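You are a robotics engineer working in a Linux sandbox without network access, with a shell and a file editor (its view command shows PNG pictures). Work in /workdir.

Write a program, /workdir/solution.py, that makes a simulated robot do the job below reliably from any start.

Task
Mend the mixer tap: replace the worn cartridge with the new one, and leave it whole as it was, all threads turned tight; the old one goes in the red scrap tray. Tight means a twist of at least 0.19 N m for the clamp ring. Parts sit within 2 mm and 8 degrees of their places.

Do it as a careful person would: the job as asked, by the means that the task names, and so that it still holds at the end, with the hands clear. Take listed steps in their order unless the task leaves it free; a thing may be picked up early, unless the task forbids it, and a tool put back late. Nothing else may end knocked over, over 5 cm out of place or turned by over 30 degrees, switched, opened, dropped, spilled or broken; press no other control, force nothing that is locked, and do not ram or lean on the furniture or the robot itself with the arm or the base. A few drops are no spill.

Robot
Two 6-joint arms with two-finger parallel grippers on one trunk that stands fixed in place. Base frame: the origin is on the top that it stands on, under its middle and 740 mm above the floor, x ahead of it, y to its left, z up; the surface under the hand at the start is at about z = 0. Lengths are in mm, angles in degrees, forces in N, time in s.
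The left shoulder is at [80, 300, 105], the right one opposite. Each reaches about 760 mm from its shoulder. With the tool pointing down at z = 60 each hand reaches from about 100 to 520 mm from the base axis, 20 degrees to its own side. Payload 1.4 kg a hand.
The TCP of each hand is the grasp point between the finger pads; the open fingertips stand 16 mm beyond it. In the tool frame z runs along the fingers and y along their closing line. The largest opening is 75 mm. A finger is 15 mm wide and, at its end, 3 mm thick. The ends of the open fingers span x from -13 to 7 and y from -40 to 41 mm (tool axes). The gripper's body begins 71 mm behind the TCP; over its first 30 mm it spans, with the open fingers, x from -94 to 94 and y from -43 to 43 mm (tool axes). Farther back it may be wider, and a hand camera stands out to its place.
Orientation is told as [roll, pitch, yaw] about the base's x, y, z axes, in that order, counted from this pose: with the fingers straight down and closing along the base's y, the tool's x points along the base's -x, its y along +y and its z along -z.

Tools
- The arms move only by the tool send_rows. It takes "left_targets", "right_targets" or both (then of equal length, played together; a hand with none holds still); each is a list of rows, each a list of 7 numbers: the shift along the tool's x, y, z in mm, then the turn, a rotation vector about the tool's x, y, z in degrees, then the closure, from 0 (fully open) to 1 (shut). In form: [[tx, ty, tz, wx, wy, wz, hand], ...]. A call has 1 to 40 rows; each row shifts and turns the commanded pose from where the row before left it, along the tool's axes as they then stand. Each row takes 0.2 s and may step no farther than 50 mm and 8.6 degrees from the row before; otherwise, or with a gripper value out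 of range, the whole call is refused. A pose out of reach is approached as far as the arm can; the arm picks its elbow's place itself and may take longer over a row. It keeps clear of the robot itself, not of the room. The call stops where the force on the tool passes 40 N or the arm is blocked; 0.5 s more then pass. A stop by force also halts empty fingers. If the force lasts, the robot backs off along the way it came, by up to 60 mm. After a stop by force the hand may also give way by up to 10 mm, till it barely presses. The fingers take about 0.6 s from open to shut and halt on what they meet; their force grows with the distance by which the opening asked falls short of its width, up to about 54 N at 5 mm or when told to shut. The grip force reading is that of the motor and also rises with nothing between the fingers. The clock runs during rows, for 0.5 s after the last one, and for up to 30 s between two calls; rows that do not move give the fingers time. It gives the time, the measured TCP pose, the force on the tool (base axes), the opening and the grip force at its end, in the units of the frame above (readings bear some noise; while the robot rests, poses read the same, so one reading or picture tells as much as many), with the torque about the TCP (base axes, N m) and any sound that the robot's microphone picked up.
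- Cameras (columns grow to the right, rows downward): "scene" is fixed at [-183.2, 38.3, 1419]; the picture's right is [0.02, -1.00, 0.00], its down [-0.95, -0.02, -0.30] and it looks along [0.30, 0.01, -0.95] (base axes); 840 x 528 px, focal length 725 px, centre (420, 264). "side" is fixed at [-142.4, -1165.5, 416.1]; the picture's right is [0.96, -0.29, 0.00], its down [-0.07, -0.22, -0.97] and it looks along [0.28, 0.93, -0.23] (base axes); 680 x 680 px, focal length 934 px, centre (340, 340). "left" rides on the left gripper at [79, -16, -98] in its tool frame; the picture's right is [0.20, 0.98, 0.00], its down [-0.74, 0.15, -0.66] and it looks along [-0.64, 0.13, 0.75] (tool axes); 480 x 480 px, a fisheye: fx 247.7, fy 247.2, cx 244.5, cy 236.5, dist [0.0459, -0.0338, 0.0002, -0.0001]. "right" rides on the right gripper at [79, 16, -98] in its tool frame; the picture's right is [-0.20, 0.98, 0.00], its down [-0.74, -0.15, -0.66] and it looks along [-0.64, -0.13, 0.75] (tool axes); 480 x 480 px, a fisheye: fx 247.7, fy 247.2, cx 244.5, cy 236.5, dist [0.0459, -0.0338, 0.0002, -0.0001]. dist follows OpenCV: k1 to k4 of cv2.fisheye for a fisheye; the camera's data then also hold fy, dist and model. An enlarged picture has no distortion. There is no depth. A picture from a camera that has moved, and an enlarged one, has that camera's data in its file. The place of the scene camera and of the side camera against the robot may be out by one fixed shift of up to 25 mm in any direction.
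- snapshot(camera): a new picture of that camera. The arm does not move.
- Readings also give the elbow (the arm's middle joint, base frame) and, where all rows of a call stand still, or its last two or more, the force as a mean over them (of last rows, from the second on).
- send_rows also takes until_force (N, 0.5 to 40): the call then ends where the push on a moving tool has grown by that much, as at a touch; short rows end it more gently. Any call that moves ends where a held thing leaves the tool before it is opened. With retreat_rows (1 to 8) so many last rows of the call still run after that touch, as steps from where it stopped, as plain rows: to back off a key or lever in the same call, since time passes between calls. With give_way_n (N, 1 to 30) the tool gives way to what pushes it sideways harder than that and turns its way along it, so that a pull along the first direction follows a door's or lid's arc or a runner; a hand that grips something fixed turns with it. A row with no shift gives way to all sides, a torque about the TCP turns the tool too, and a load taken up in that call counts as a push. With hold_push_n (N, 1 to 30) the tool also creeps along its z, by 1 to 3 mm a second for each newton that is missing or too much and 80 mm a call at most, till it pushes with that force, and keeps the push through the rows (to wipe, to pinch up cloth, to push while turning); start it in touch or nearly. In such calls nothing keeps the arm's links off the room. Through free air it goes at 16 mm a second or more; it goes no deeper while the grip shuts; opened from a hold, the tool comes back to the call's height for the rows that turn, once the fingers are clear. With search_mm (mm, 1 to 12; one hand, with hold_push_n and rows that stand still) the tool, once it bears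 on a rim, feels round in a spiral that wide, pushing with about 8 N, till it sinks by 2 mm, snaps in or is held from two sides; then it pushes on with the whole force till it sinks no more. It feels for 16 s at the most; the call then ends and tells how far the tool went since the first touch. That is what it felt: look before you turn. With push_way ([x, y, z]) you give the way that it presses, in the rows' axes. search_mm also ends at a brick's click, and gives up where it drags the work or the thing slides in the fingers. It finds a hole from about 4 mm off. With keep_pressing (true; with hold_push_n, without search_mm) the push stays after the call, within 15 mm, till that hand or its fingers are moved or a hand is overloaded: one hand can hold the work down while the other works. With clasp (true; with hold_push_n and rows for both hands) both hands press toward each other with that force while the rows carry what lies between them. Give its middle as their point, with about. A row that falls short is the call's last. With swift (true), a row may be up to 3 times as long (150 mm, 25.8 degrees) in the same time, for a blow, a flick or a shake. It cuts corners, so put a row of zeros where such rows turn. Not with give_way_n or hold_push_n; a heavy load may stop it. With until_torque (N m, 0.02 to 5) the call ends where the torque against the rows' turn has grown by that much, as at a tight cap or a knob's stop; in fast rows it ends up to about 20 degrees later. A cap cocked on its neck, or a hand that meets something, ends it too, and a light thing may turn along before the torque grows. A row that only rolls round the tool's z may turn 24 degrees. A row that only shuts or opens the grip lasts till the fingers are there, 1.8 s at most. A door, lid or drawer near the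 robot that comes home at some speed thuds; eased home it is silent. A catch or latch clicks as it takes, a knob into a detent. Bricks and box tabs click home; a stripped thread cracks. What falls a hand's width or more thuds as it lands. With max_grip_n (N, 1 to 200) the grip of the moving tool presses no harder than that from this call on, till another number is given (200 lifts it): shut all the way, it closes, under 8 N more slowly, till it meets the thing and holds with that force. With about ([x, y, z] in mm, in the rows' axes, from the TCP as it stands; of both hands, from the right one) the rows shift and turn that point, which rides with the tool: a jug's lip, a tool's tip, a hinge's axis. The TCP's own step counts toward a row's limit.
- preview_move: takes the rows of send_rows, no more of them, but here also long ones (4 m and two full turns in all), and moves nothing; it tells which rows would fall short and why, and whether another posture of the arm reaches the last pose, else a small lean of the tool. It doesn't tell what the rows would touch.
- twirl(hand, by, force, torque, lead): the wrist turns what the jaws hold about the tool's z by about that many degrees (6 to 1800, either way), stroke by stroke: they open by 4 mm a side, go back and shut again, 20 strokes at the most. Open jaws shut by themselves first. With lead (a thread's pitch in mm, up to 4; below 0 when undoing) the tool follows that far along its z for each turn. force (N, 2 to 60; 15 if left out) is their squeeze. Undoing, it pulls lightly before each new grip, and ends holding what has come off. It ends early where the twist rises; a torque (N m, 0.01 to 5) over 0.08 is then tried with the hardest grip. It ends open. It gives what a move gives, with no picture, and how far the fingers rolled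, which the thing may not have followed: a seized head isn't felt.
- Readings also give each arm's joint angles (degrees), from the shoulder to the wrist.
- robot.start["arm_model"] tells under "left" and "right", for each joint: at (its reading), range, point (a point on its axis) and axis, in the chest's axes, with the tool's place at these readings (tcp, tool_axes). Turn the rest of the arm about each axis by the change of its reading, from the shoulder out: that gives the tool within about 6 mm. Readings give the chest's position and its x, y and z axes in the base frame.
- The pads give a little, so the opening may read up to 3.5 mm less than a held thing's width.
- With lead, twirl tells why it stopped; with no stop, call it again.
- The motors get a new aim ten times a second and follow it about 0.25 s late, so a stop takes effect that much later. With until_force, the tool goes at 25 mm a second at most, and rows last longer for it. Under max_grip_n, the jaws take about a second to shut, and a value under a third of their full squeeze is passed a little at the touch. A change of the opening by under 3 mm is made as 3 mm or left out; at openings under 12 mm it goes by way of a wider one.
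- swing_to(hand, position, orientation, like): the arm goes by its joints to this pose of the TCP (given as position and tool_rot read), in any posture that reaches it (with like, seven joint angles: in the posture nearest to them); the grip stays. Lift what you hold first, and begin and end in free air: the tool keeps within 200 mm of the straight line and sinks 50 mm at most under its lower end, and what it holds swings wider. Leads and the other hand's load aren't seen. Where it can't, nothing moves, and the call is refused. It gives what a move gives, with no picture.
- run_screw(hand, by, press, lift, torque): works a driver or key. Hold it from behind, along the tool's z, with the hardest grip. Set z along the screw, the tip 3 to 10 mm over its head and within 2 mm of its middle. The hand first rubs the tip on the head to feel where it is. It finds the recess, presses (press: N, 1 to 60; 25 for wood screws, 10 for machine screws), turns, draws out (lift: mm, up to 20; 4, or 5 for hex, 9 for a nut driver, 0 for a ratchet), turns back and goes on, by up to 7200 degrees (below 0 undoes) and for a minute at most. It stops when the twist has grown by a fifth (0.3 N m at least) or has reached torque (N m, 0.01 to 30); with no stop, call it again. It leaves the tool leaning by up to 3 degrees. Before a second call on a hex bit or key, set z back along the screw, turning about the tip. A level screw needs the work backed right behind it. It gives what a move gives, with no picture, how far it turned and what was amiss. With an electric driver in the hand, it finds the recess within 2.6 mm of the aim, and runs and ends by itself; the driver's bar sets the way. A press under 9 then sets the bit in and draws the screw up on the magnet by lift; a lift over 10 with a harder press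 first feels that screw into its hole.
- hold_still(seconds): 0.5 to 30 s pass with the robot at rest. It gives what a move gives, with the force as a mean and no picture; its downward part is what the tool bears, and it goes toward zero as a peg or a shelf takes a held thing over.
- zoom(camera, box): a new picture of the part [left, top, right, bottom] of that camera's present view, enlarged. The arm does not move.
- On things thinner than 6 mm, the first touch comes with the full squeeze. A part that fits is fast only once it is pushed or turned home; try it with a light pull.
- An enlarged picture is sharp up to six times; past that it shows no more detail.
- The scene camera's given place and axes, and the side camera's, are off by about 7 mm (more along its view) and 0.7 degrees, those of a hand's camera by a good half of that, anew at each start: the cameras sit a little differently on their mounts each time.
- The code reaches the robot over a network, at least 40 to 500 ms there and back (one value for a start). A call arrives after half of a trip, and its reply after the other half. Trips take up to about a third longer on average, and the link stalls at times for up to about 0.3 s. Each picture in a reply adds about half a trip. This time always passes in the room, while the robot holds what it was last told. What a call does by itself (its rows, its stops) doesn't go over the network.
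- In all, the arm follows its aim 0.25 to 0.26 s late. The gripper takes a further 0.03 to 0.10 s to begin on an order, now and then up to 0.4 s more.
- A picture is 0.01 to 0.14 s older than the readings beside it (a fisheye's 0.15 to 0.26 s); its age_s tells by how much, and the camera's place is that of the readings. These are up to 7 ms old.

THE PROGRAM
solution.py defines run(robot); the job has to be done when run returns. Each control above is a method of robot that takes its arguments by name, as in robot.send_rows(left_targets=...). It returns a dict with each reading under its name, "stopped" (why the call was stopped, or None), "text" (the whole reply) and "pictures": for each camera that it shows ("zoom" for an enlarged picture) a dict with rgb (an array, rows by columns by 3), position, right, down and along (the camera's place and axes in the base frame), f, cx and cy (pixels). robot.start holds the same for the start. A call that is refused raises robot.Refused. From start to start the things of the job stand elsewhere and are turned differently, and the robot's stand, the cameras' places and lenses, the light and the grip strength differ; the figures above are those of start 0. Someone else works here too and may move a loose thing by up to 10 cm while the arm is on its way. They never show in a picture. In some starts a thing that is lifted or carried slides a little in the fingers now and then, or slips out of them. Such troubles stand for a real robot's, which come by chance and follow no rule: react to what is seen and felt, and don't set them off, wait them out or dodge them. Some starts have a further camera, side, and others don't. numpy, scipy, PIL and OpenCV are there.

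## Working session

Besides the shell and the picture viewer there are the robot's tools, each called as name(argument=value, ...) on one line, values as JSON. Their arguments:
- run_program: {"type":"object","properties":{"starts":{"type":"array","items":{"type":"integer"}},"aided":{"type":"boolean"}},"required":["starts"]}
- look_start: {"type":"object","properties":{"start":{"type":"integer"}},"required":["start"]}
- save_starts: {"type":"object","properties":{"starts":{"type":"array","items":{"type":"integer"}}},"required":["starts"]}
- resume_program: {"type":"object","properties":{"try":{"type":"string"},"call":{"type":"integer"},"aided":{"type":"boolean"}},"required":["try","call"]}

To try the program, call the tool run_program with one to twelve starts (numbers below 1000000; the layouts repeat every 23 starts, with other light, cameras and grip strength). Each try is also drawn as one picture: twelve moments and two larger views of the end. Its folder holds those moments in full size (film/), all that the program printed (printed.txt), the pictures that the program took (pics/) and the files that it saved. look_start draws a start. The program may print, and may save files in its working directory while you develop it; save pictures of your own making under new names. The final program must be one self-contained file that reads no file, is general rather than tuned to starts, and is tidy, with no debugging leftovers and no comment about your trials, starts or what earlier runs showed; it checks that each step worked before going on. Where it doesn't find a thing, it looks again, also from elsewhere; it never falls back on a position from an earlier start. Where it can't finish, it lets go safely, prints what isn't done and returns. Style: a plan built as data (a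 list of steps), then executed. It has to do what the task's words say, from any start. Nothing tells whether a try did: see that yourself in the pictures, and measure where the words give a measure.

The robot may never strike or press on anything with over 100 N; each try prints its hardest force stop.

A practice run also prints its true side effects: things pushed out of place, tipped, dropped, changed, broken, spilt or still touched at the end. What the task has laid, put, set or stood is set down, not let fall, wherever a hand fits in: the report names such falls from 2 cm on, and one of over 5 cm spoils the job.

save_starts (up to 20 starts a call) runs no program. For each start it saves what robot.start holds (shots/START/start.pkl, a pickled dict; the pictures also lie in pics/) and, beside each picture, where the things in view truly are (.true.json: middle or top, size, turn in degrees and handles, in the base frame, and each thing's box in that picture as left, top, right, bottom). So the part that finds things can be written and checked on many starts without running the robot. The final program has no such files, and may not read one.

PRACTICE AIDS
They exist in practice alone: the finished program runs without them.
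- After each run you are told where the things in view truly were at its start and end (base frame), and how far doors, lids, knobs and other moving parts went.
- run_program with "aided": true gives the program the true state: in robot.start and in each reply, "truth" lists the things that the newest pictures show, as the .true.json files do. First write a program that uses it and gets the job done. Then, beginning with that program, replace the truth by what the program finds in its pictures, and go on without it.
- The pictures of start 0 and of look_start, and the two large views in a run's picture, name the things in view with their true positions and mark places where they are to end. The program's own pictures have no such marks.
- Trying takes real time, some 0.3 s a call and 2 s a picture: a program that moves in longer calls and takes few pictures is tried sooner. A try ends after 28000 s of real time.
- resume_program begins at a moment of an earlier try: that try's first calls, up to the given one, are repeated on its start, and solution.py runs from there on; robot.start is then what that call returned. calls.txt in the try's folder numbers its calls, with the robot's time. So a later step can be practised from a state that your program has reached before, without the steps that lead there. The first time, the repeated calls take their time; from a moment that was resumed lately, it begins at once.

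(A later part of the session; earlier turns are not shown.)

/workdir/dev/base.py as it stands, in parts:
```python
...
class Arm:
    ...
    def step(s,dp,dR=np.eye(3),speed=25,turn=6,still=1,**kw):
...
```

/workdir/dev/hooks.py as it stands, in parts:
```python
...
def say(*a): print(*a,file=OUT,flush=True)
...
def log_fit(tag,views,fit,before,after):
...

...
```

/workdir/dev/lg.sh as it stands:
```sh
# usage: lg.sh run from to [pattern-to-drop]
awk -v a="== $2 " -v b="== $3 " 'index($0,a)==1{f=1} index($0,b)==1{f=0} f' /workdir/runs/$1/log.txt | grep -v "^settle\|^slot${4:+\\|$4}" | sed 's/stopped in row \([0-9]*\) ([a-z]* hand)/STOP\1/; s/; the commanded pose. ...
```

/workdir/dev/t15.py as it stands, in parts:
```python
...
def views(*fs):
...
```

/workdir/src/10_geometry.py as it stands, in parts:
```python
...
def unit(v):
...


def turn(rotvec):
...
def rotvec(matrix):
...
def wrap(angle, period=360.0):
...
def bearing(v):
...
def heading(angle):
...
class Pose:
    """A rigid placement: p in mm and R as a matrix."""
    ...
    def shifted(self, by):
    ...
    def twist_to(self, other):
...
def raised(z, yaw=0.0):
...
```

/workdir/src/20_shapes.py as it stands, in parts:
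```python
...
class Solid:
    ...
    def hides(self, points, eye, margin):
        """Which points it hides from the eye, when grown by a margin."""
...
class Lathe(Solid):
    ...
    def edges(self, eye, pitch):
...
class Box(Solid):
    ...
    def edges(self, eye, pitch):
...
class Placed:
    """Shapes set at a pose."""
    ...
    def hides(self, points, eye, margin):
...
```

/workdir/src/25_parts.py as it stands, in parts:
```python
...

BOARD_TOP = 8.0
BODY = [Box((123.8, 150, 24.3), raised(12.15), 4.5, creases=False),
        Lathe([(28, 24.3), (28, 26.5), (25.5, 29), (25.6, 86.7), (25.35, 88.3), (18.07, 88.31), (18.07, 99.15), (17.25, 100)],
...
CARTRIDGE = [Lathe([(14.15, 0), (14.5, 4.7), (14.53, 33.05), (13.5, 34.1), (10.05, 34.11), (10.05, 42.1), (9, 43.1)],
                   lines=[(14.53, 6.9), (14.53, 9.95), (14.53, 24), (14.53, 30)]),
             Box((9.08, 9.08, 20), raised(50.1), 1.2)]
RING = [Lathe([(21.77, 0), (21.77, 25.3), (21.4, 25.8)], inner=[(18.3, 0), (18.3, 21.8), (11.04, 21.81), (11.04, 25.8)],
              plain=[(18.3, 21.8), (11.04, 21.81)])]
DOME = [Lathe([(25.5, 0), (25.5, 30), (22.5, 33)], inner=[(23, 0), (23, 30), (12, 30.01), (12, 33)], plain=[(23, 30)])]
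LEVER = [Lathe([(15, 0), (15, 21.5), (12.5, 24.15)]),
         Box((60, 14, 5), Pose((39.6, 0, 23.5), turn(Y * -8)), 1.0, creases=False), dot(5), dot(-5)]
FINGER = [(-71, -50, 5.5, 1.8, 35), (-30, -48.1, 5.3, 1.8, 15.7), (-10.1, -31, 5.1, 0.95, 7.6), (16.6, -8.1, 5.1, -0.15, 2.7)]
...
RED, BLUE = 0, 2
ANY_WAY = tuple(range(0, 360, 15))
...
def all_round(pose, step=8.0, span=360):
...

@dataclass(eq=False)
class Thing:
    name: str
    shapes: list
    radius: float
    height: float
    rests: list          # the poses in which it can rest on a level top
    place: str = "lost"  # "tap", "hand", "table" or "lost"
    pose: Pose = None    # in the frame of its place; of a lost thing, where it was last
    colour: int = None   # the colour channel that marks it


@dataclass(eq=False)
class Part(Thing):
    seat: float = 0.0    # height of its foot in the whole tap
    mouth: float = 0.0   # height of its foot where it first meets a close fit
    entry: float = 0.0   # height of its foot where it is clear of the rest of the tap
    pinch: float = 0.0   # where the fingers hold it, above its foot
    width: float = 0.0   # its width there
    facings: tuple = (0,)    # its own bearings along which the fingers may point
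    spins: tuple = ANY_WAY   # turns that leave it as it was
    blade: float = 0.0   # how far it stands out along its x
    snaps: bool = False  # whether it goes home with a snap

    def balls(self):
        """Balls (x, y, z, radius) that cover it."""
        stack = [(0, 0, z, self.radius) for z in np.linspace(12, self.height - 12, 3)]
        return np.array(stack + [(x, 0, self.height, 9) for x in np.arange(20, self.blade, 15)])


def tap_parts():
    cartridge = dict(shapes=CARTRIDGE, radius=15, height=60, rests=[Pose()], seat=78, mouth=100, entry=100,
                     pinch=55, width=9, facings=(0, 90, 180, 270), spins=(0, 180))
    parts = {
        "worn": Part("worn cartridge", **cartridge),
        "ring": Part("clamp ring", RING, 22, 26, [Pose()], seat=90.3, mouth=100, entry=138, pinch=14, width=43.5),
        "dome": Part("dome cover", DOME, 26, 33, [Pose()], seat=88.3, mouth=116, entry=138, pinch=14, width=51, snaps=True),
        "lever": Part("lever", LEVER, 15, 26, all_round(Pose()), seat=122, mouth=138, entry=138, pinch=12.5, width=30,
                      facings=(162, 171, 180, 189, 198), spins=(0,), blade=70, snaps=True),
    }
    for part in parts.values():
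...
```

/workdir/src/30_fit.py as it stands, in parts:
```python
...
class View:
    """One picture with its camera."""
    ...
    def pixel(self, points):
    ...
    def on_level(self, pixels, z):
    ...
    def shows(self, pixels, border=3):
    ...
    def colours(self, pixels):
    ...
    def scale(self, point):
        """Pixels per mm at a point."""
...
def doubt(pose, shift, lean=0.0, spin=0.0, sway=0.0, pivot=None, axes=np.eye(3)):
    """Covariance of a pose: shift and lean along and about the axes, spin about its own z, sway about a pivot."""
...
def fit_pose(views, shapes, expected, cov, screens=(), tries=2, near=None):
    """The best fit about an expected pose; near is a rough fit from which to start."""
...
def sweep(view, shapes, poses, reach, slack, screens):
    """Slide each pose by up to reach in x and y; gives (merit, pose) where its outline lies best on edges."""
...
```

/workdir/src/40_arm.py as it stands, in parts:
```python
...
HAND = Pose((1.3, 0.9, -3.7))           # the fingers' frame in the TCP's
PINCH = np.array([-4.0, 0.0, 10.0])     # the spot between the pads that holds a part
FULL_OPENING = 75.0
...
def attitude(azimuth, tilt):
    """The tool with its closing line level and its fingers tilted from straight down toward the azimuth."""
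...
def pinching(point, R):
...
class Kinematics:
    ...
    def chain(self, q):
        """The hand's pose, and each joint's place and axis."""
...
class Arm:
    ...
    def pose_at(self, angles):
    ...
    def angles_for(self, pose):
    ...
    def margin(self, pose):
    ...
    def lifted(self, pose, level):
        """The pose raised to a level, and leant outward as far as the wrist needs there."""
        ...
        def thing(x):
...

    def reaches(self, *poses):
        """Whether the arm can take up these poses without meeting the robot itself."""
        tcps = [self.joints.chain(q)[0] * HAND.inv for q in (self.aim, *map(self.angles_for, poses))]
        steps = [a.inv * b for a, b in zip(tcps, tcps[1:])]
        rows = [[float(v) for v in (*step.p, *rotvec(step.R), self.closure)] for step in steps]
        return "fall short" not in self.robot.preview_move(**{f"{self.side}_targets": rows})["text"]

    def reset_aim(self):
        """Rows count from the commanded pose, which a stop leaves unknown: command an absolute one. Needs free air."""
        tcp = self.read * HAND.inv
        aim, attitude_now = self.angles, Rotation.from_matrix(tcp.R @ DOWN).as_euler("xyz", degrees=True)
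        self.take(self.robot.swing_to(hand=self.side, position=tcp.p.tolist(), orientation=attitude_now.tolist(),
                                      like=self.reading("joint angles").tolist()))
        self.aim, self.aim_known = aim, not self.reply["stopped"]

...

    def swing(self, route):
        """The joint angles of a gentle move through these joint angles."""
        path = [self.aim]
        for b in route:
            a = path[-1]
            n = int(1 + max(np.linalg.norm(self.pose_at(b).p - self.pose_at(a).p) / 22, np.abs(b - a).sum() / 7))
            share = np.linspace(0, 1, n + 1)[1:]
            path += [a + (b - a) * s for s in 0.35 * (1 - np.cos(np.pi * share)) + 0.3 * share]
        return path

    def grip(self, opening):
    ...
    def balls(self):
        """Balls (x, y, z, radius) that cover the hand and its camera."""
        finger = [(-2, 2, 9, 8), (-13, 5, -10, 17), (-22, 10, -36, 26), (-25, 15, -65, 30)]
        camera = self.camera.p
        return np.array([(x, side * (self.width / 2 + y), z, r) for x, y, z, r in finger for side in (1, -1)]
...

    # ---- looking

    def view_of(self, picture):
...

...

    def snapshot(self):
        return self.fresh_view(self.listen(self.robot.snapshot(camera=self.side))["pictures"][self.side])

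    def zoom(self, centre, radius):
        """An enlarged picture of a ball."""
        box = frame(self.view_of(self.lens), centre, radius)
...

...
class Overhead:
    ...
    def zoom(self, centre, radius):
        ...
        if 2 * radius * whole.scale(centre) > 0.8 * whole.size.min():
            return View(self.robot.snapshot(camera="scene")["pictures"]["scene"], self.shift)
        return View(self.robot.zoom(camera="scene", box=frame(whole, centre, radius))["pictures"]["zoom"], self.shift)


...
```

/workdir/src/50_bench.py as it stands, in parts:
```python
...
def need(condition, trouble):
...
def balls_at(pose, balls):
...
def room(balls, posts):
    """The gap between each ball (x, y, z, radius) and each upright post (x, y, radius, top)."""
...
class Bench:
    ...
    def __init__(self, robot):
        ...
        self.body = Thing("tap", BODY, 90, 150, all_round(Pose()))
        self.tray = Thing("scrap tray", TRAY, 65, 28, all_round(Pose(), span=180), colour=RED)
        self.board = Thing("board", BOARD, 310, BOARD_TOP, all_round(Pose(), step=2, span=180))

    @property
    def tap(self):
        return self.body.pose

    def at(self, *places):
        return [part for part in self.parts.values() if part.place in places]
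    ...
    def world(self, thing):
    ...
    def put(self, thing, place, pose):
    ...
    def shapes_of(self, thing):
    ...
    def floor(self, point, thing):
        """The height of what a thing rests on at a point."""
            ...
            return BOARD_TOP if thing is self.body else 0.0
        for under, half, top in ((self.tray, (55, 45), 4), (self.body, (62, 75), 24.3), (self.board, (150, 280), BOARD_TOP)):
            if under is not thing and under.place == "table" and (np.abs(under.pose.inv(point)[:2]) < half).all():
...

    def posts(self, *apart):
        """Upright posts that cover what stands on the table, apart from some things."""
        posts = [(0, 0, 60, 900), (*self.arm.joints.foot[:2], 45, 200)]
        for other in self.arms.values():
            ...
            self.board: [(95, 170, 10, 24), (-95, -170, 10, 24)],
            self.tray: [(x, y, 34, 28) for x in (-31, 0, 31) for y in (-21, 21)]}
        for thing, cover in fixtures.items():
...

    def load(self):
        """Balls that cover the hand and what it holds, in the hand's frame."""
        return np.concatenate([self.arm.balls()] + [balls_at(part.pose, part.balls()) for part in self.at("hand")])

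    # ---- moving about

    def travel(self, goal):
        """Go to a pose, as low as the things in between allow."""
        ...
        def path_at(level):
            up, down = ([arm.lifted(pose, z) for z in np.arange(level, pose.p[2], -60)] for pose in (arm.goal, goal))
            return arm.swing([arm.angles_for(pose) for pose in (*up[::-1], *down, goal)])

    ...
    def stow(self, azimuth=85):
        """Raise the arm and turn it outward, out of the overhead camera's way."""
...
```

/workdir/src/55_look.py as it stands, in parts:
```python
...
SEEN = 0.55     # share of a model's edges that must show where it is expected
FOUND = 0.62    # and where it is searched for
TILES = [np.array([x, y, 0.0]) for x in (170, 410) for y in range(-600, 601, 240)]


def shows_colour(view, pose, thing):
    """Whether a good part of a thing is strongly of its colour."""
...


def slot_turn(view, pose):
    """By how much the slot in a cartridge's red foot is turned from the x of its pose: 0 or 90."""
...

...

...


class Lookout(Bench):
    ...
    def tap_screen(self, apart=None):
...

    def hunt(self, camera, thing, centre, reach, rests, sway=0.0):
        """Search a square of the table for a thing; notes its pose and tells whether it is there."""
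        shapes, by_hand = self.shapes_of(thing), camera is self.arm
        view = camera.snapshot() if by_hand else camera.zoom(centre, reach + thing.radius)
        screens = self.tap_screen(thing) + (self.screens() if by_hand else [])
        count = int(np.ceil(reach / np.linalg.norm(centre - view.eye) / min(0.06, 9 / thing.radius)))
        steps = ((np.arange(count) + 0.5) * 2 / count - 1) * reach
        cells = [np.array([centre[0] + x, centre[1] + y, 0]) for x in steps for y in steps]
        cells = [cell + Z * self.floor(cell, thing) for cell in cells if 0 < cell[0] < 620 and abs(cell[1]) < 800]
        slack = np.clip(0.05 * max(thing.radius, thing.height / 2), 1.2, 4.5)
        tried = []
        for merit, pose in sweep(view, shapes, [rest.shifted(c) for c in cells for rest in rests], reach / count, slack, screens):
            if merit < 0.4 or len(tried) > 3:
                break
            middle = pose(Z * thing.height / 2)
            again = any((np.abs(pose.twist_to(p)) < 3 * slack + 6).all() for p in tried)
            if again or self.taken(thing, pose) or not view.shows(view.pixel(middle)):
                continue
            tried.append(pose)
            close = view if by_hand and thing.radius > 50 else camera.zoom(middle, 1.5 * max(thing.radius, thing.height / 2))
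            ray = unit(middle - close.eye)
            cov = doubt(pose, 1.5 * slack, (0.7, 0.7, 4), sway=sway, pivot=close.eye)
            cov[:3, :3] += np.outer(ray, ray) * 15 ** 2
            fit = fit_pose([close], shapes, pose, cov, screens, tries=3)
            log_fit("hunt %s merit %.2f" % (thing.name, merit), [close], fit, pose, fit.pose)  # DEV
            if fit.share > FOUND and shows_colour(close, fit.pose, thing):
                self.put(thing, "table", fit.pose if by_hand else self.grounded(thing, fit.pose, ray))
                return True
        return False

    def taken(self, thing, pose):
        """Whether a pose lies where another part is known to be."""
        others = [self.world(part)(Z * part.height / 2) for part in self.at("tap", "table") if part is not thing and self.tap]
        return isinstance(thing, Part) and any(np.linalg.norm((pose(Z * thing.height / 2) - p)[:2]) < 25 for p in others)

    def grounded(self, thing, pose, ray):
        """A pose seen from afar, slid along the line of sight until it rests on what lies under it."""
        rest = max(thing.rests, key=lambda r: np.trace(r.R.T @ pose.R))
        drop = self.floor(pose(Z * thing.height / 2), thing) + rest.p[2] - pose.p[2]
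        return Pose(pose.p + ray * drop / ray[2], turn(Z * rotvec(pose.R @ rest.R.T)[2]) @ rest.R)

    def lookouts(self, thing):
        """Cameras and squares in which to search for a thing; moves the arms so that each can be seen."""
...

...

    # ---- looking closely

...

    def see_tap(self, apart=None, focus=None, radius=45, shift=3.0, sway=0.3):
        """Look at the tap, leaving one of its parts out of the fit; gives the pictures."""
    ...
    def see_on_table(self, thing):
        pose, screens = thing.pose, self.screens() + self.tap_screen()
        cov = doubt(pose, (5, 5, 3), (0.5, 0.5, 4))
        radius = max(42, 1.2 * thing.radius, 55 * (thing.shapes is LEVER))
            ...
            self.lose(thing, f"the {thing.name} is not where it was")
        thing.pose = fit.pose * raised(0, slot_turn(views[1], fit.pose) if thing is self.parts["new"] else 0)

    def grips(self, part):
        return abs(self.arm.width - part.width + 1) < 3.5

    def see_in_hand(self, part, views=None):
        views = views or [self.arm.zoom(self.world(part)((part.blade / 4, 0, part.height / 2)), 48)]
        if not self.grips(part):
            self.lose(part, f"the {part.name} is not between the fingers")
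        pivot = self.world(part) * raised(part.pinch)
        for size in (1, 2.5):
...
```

```bash
cd /workdir && cp -r src src_025 && python3 - <<'EOF'
# ---------------- parts
p='src/25_parts.py'; s=open(p).read()
a=s.index("@dataclass(eq=False)\nclass Thing")
s=s[:a]+'''@dataclass(eq=False)
class Thing:
    name: str
    shapes: list
    radius: float
    height: float
    rests: list          # the upright poses in which it can stand on a level top
    place: str = "lost"  # "tap", "hand", "table" or "lost"
    pose: Pose = None    # in the frame of its place; of a lost thing, where it was last
    tint: tuple = None   # a colour channel, and whether the thing is strongly of that colour


@dataclass
class Clasp:
    """A way to hold a fallen part: where, across which directions, how wide, and between which leans of the part."""
    point: np.ndarray
    across: list
    width: float
    leans: tuple = (0, 180)


@dataclass(eq=False)
class Part(Thing):
    seat: float = 0.0    # height of its foot in the whole tap
    mouth: float = 0.0   # height of its foot where it first meets a close fit
    entry: float = 0.0   # height of its foot where it is clear of the rest of the tap
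    pinch: float = 0.0   # where the fingers hold it, above its foot
    width: float = 0.0   # its width there
    facings: tuple = (0,)    # its own bearings along which the fingers may point
    spins: tuple = ANY_WAY   # turns that leave it as it was
    blade: float = 0.0   # how far it stands out along its x
    snaps: bool = False  # whether it goes home with a snap
    tips: tuple = ()     # (roll, pitch) of the ways in which it can lie when it has fallen
    clasps: tuple = ()

    def balls(self):
        """Balls (x, y, z, radius) that cover it."""
        stack = [(0, 0, z, self.radius) for z in np.linspace(12, self.height - 12, 3)]
        return np.array(stack + [(x, 0, self.height, 9) for x in np.arange(20, self.blade, 15)])

    def resting(self, R):
        """The pose with this attitude in which it touches the level z = 0, with its middle over the origin."""
        points = np.concatenate([p for p, _ in Placed(self.shapes, Pose(R=R)).edges(1e4 * (X + Y / 3), 2)])
        return Pose((*-R[:2, 2] * self.height / 2, -points[:, 2].min()), R)

    def lyings(self):
        """Every pose in which it can rest on a level top."""
        tipped = [self.resting(turn(Y * pitch) @ turn(X * roll)) for roll, pitch in self.tips]
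        return self.rests + [p for pose in tipped for p in all_round(pose, 12, 360 if self.blade or pose.lean < 170 else 1)]


def waist(height, width):
    return [Clasp(Z * height, [heading(a) for a in range(0, 360, 10)], width)]


def tap_parts():
    cartridge = dict(shapes=CARTRIDGE, radius=15, height=60, rests=[Pose()], seat=78, mouth=100, entry=100, pinch=55,
                     width=9, facings=(0, 90, 180, 270), spins=(0, 180), tips=[(90, 0)], clasps=waist(22, 29))
    tube = dict(rests=[Pose()], entry=138, pinch=14, tips=[(90, 0), (180, 0)])
    flat = turn(Y * -8) @ Z
    parts = {
        "worn": Part("worn cartridge", **cartridge, tint=(BLUE, False)),
        "ring": Part("clamp ring", RING, 22, 26, **tube, seat=90.3, mouth=100, width=43.5, clasps=waist(13, 43.5)),
        "dome": Part("dome cover", DOME, 26, 33, **tube, seat=88.3, mouth=116, width=51, clasps=waist(16, 51), snaps=True),
        "lever": Part("lever", LEVER, 15, 26, all_round(Pose()), seat=122, mouth=138, entry=138, pinch=12.5, width=30,
                      facings=(162, 171, 180, 189, 198), spins=(0,), blade=70, snaps=True,
                      tips=[(90, 6.6), (-90, 6.6), (180, -4.2), (0, 24.7)],
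                      clasps=[Clasp(Z * 13, [Y, -Y], 30, (0, 50)), Clasp(Z * 10, [X, -X], 30, (130, 180)),
                              Clasp(np.array([33, 0, 22.6]), [flat, -flat], 5, (50, 130))]),
    }
    for part in parts.values():
        part.place, part.pose = "tap", raised(part.seat)
    return {**parts, "new": Part("new cartridge", **cartridge, tint=(BLUE, True))}


'''
open(p,'w').write(s)

# ---------------- arm
p='src/40_arm.py'; s=open(p).read()
a=s.index("    def reaches(self"); b=s.index("    def reset_aim")
s=s[:a]+'''    def reaches(self, *poses):
        """Whether the arm can take up these poses without meeting the robot itself."""
        route = [self.angles_for(pose) for pose in poses]
        tcps = [self.joints.chain(q)[0] * HAND.inv for q in (*np.linspace(self.aim, route[0], 5), *route[1:])]
        steps = [a.inv * b for a, b in zip(tcps, tcps[1:])]
        rows = [[float(v) for v in (*step.p, *rotvec(step.R), self.closure)] for step in steps]
        return "would meet" not in self.robot.preview_move(**{f"{self.side}_targets": rows})["text"]

'''+s[b:]
a=s.index("    def balls(self"); b=s.index("    # ---- looking")
s=s[:a]+'''    def balls(self, width):
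        """Balls (x, y, z, radius) that cover the hand and its camera at an opening."""
        camera, finger = self.camera.p, []
        for z in (16, 3, -10, -20, -30, -45, -60):
            far, near, face, back = (np.interp(z, *np.array(FINGER).T[[0, k]]) for k in (1, 2, 3, 4))
            finger += [(x, side * (width / 2 + (face + back) / 2), z, max(1.5, (back - face) / 2))
                       for x in np.linspace(far, near, 2 + int((near - far) / 14)) for side in (1, -1)]
        return np.array(finger + [(-25, side * 22, -82, 24) for side in (1, -1)]
                        + [(-44, 0, -90, 42), (-82, 0, -80, 28), (-44, 0, -150, 45), (40, camera[1] / 2, -112, 16),
                           (*(camera + (6, 0, -8)), 24)])

'''+s[b:]
s=s.replace('''    def swing(self, route):
        """The joint angles of a gentle move through these joint angles."""''','''    def swing(self, route, pace):
        """The joint angles of a gentle move through these joint angles, by about so many mm a row."""''')
s=s.replace("self.pose_at(a).p) / 22, np.abs","self.pose_at(a).p) / pace, np.abs")
s=s.replace('''    def zoom(self, centre, radius):
        whole = View''','''    def snapshot(self):
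        return View(self.robot.snapshot(camera="scene")["pictures"]["scene"], self.shift)

    def zoom(self, centre, radius):
        whole = View''')
s=s.replace('''            return View(self.robot.snapshot(camera="scene")["pictures"]["scene"], self.shift)
        return View(self.robot.zoom''','''            return self.snapshot()
        return View(self.robot.zoom''')
open(p,'w').write(s)

# ---------------- bench
p='src/50_bench.py'; s=open(p).read()
s=s.replace("colour=RED)","tint=(RED, True))")
s=s.replace('''span=180))

    @property
    def tap''','''span=180))
        self.span = 0.0       # the width of what the fingers should be holding
        self.blocked = []     # posts where the hand has met something unknown
        self.before = None    # the overhead picture from before the tap was taken apart

    @property
    def tap''')
s=s.replace("posts = [(0, 0, 60, 900), (*self.arm.joints.foot[:2], 45, 200)]","posts = [(0, 0, 60, 900), (*self.arm.joints.foot[:2], 45, 200), *self.blocked]")
s=s.replace("self.tray: [(x, y, 34, 28) for x in (-31, 0, 31) for y in (-21, 21)]}",
"self.tray: [(x, y, 6, 28) for x in range(-50, 51, 10) for y in range(-40, 41, 10) if abs(x) == 50 or abs(y) == 40]}")
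s=s.replace('''        return np.concatenate([self.arm.balls()] + [balls_at(part.pose, part.balls()) for part in self.at("hand")])

''','''        return np.concatenate([self.arm.balls(self.arm.width)] + [balls_at(part.pose, part.balls()) for part in self.at("hand")])

    def grips(self):
        return abs(self.arm.width - self.span + 1) < 3.5

    def ease(self, poses, balls, posts, floor=-np.inf):
        """How well the arm can take up these poses: far from joint ends and things, and not much turned."""
        spare = min(room(balls_at(pose, balls), posts).min() for pose in poses)
        if spare < 0 or (poses[0](balls[:, :3])[:, 2] - balls[:, 3]).min() < floor + 0.5:
            return -99.0
        spare = min(spare + 3, *map(self.arm.margin, poses), 14)
        turned = abs(wrap(bearing(poses[0].R[:, 1]) - 90 - self.arm.azimuth(poses[0].p)))
        return spare - turned / 30 if spare > 1 else -99.0

''')
s=s.replace("for pose in (*up[::-1], *down, goal)])","for pose in (*up[::-1], *down, goal)], 14 if self.at(\"hand\") else 22)")
open(p,'w').write(s)

# ---------------- look
p='src/55_look.py'; s=open(p).read()
a=s.index("def shows_colour"); b=s.index("def slot_turn")
s=s[:a]+'''def has_its_tint(view, pose, thing):
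    if thing.tint is None:
        return True
    channel, wanted = thing.tint
    spread = np.random.default_rng(0).uniform(-0.7, 0.7, (400, 3)) * (thing.radius, thing.radius, thing.height / 2)
    rgb = view.colours(view.pixel(pose(spread + Z * thing.height / 2)))
    rival = np.maximum(rgb[:, 2 - channel], rgb[:, 1] * (channel == RED))
    return (np.mean(rgb[:, channel] > 1.5 * rival + 10) > 0.1) == wanted


'''+s[b:]
a=s.index("    def hunt(self"); b=s.index("    def grounded")
s=s[:a]+'''    def hunt(self, camera, thing, centre, reach, rests, sway=0.0):
        """Search a square of the table for a thing in one of its rests; notes its pose and tells whether it is there."""
        shapes, by_hand = self.shapes_of(thing), camera is self.arm
        size = max(thing.radius, thing.height / 2, getattr(thing, "blade", 0) * 0.7)
        view = camera.snapshot() if by_hand and reach + size > 100 else camera.zoom(centre, reach + size)
        screens = self.tap_screen(thing) + (self.screens() if by_hand else [])
        count = int(np.ceil(reach / np.linalg.norm(centre - view.eye) / min(0.08, 9 / thing.radius)))
        steps = ((np.arange(count) + 0.5) * 2 / count - 1) * reach
        cells = [np.array([centre[0] + x, centre[1] + y, 0]) for x in steps for y in steps]
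        cells = [cell + Z * self.floor(cell, thing) for cell in cells if -50 < cell[0] < 620 and abs(cell[1]) < 800]
        slack = np.clip(0.05 * size, 1.2, 4.5)
        fallen = by_hand and isinstance(thing, Part)
        tried, fits = [], []
        for merit, pose in sweep(view, shapes, [rest.shifted(c) for c in cells for rest in rests], reach / count, slack, screens):
            if merit < 0.4 or len(tried) > (7 if fallen else 3) or (fits and not fallen):
                break
            middle = pose(Z * thing.height / 2)
            again = any((np.abs(pose.twist_to(p)) < (*[3 * slack + 6] * 3, 20, 20, 20)).all() for p in tried)
            if again or self.taken(thing, middle) or not view.shows(view.pixel(middle)):
                continue
            tried.append(pose)
            close = view if by_hand and (size > 50 or reach < 60) else camera.zoom(middle, 1.5 * size)
            ray = unit(middle - close.eye)
            cov = doubt(pose, 1.5 * slack, (5, 5, 5) if fallen else (0.7, 0.7, 4), 15 * (shapes is CARTRIDGE), sway, close.eye)
            cov[:3, :3] += np.outer(ray, ray) * (6 if fallen else 15) ** 2
            fit = fit_pose([close], shapes, pose, cov, screens, tries=3)
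            log_fit("hunt %s merit %.2f lean %.0f" % (thing.name, merit, pose.lean), [close], fit, pose, fit.pose)  # DEV
            if fit.share > (FOUND_CLOSE if fallen else FOUND) and has_its_tint(close, fit.pose, thing):
                fits.append((fit.share, fit.pose if by_hand else self.grounded(thing, fit.pose, ray)))
        if fits:
            pose = max(fits, key=lambda pair: pair[0])[1]
            self.put(thing, "tap" if fallen and pose.p[2] > self.tap.p[2] + 70 else "table", pose)
        return bool(fits)

    def taken(self, thing, point):
        """Whether another part is known to be at a point."""
        others = [part.pose(Z * part.height / 2) for part in self.at("table") if part is not thing]
        return isinstance(thing, Part) and any(np.linalg.norm(point - other) < 25 for other in others)

'''+s[b:]
a=s.index("    def lookouts(self"); b=s.index("    # ---- looking closely")
s=s[:a]+'''    def changes(self, near):
        """Points of the table where something has come that is not known to be there, the likeliest first."""
        self.stow()
        view, slop = self.overhead.snapshot(), np.ones((5, 5), np.uint8)
        before = self.before.smooth * np.median(view.smooth + 1) / np.median(self.before.smooth + 1)
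        change = np.maximum(view.smooth - cv2.dilate(before, slop), cv2.erode(before, slop) - view.smooth).max(axis=2).clip(0, 30)
        known = [balls_at(part.pose, part.balls()) for part in self.at("table")]
        for ball in np.concatenate([[(*self.tap(Z * z), 24) for z in (100, 135)], *known]):
            cv2.circle(change, view.pixel(ball[:3]).astype(int).tolist(), int(ball[3] * view.scale(ball[:3])) + 3, 0, -1)
        change = cv2.GaussianBlur(change, (0, 0), 4)
        rows, columns = np.nonzero((change == cv2.dilate(change, np.ones((21, 21), np.uint8))) & (change > 1.5))
        points = view.on_level(np.c_[columns, rows], BOARD_TOP + 20)
        merit = change[rows, columns] / (150 + np.linalg.norm((points - near)[:, :2], axis=1))
        cv2.imwrite("change%03d.jpg" % NFIT[0], np.hstack([view.rgb[..., ::-1], np.dstack([change * 10] * 3)])); say("changes", [(points[k][:2].round().tolist(), round(float(change[rows[k], columns[k]]), 1)) for k in np.argsort(-merit)[:8]])  # DEV
        return points[np.argsort(-merit)[:8]]

    def look_at(self, point):
        """Bring the hand's camera near a point of the table, from a side where the tap does not hide it."""
        arm, posts = self.arm, self.posts()
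        way, out = arm.azimuth(point), np.linalg.norm((point - arm.joints.foot)[:2])
        under = arm.joints.foot + heading(way) * np.clip(out, 235, 450)
        poses = [arm.lifted(Pose(under - heading(way + side) * 35, attitude(way + side, 0)), height)
                 for height in (120, 210) for side in (0, 50, -50, 95, -95)]

        def merit(pose):
            hidden = self.tap_screen()[0].hides(point[None], (pose * arm.camera).p, 10)[0]
            return min(room(balls_at(pose, self.load()), posts).min(), 15) - 12 * hidden - 99 * (arm.margin(pose) < 1)

        self.travel(max(poses, key=merit))

    def lookouts(self, thing):
        """Searches (camera, centre, reach, rests) for a thing; moves the arm so that each can be made."""
        arm = self.arm
        start = thing.pose.p if thing.pose else self.tap.p if self.tap else np.mean(TILES, axis=0)
        tiles = sorted((t for t in TILES if np.linalg.norm(t - arm.joints.foot) < 620), key=lambda t: np.linalg.norm(t - start))
        rests = thing.rests
        if isinstance(thing, Part) and self.before:
            rests = thing.lyings()
            arm.grip(FULL_OPENING)
            if np.linalg.norm((start - self.tap.p)[:2]) < 45:
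                self.travel(pinching(self.tap(Z * 195), attitude(arm.azimuth(self.tap.p), 25)))
                self.see_tap()
                levels = np.arange(thing.seat, thing.entry + 4, 4) - PLATE_TOP
                yield arm, self.tap(Z * 130), 4, [rest.shifted(Z * z) for rest in thing.rests for z in levels]
            for points in (lambda: [np.r_[start[:2], BOARD_TOP + 20]], lambda: self.changes(start)):
                for point in points():
                    self.look_at(point)
                    yield arm, point, 40, rests
        else:
            wide = thing is self.body or thing is self.tray
            squares = [(start, 450)] if wide else [(start, 130)] + [(tile, 125) for tile in tiles if isinstance(thing, Part)]
            yield self.overhead, *squares[0], rests
            for azimuth in (85, 40):
                self.stow(azimuth)
                for square in squares:
                    yield self.overhead, *square, rests
        for tile in [np.r_[start[:2], 0], *tiles]:
            way = arm.azimuth(tile)
            out = np.clip(np.linalg.norm((tile - arm.joints.foot)[:2]) - 70, 230, 400)
            self.travel(arm.lifted(Pose(arm.joints.foot + heading(way) * out, attitude(way, 10)), 220))
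            yield arm, tile, 125, rests

    def locate(self, thing):
        """Search for a thing whose place is not known."""
        if thing.place == "lost":
            found = any(self.hunt(camera, thing, *search) for camera, *search in self.lookouts(thing))
            need(found, f"the {thing.name} is nowhere to be seen")
            say("located", thing.name, thing.place, self.world(thing)(Z * thing.height / 2), "yaw %.0f lean %.0f" % (thing.pose.yaw, thing.pose.lean))  # DEV

'''+s[b:]
s=s.replace("FOUND = 0.62    # and where it is searched for\n","FOUND = 0.62    # where it is searched for from afar\nFOUND_CLOSE = 0.68\n")
s=s.replace("cov = doubt(pose, (5, 5, 3), (0.5, 0.5, 4))","cov = doubt(pose, (5, 5, 3), (0.5, 0.5, 4) if pose.lean < 2 else (2, 2, 4))")
s=s.replace('''        thing.pose = fit.pose * raised(0, slot_turn(views[1], fit.pose) if thing is self.parts["new"] else 0)

    def grips(self, part):
        return abs(self.arm.width - part.width + 1) < 3.5
''','''        keyed = thing is self.parts["new"] and fit.pose.lean < UPRIGHT
        thing.pose = fit.pose * raised(0, slot_turn(views[1], fit.pose) if keyed else 0)
''')
s=s.replace("self.grips(part)","self.grips()")
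a=s.index("        pivot = self.world(part) * raised(part.pinch)")
s=s[:a]+'''        pivot = Pose(self.arm.tool(PINCH), self.world(part).R)
        held = pivot.inv * self.world(part)
        for size in (1, 2.5):
            spin = 2 * size * (part.blade > 0 and self.span == part.width)
            cov = doubt(pivot, (2.5 * size, 0.7, 2.5 * size), (0.7, 4 * size, 0.7), spin, axes=self.arm.tool.R)
            fit = fit_pose(views, [Placed(part.shapes, held)], pivot, cov, self.screens(part), tries=3)
            if fit.share > 0.7:
                break
        log_fit(part.name + " in hand", views, fit, pivot, fit.pose)  # DEV
        need(fit.share > SEEN, f"the {part.name} does not show in the hand")
        self.put(part, "hand", fit.pose * held)


'''
s=s.replace("TILES = ","UPRIGHT = 12.0  # the most that a part may lean and still be taken as standing\nTILES = ")
open(p,'w').write(s)
p='src/25_parts.py'; s=open(p).read()
s=s.replace("BOARD_TOP = 8.0\n","BOARD_TOP, PLATE_TOP = 8.0, 24.3\n"); open(p,'w').write(s)
p='src/50_bench.py'; s=open(p).read()
s=s.replace("(62, 75), 24.3)","(62, 75), PLATE_TOP)"); open(p,'w').write(s)
EOF
sh dev/lg.sh 025_start1 4 5 | grep "travel\|TRUE\|down"; sh dev/lg.sh 025_start1 2 3 | grep "located"
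```

```text
travel [310.8 -111.7 182.4] 16 level 120 spare 1
 TRUE 75 dome cover [312. -111. 175. -113. 1.]
travel [424.9 -187.6 49.7] 21 level 180 spare 6
 TRUE 78 dome cover [429. -186. 50. -132. 1.]
down -1.1 [426.2 -187. 28.4] F [0.3 0. 1.1] T [-0.03, 0.01, -0.02] w 49.4 50.2 STOP10: the force on the tool changed by as much as was asked
 TRUE 84 dome cover [432. -186. 25. -132. 0.]
located board [341.2 -156.1 0. ] 0.27581343709072564 0.0
located scrap tray [335.8 -271.9 8. ] 170.54982454463422 0.0
located new cartridge [253.8 -366.4 8. ] -0.7737821057150859 0.0
```

```bash
cd /workdir && wc -l src/*.py dev/*.py
```

```text
    80 src/10_geometry.py
   132 src/20_shapes.py
   111 src/25_parts.py
   232 src/30_fit.py
   266 src/40_arm.py
   175 src/50_bench.py
   218 src/55_look.py
   361 src/60_job.py
    14 dev/aided.py
    43 dev/base.py
    15 dev/e1.py
    21 dev/e10.py
    19 dev/e11.py
    23 dev/e12.py
    39 dev/e13.py
    32 dev/e14.py
    22 dev/e15.py
    26 dev/e2.py
    23 dev/e3.py
    29 dev/e4.py
    37 dev/e5.py
     8 dev/e6.py
    20 dev/e7.py
    24 dev/e8.py
    13 dev/e9.py
    46 dev/geofit.py
    43 dev/hooks.py
    29 dev/kin.py
    10 dev/sheet.py
     9 dev/t1.py
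    19 dev/t10.py
    20 dev/t11.py
     8 dev/t12.py
     5 dev/t13.py
     7 dev/t14.py
    17 dev/t15.py
    13 dev/t16.py
    16 dev/t17.py
    14 dev/t18.py
    21 dev/t2.py
    10 dev/t3.py
    26 dev/t4.py
     6 dev/t5.py
    22 dev/t6.py
    16 dev/t7.py
     7 dev/t8.py
    30 dev/t9.py
    34 dev/util.py
    60 dev/xbase.py
  2471 total
```

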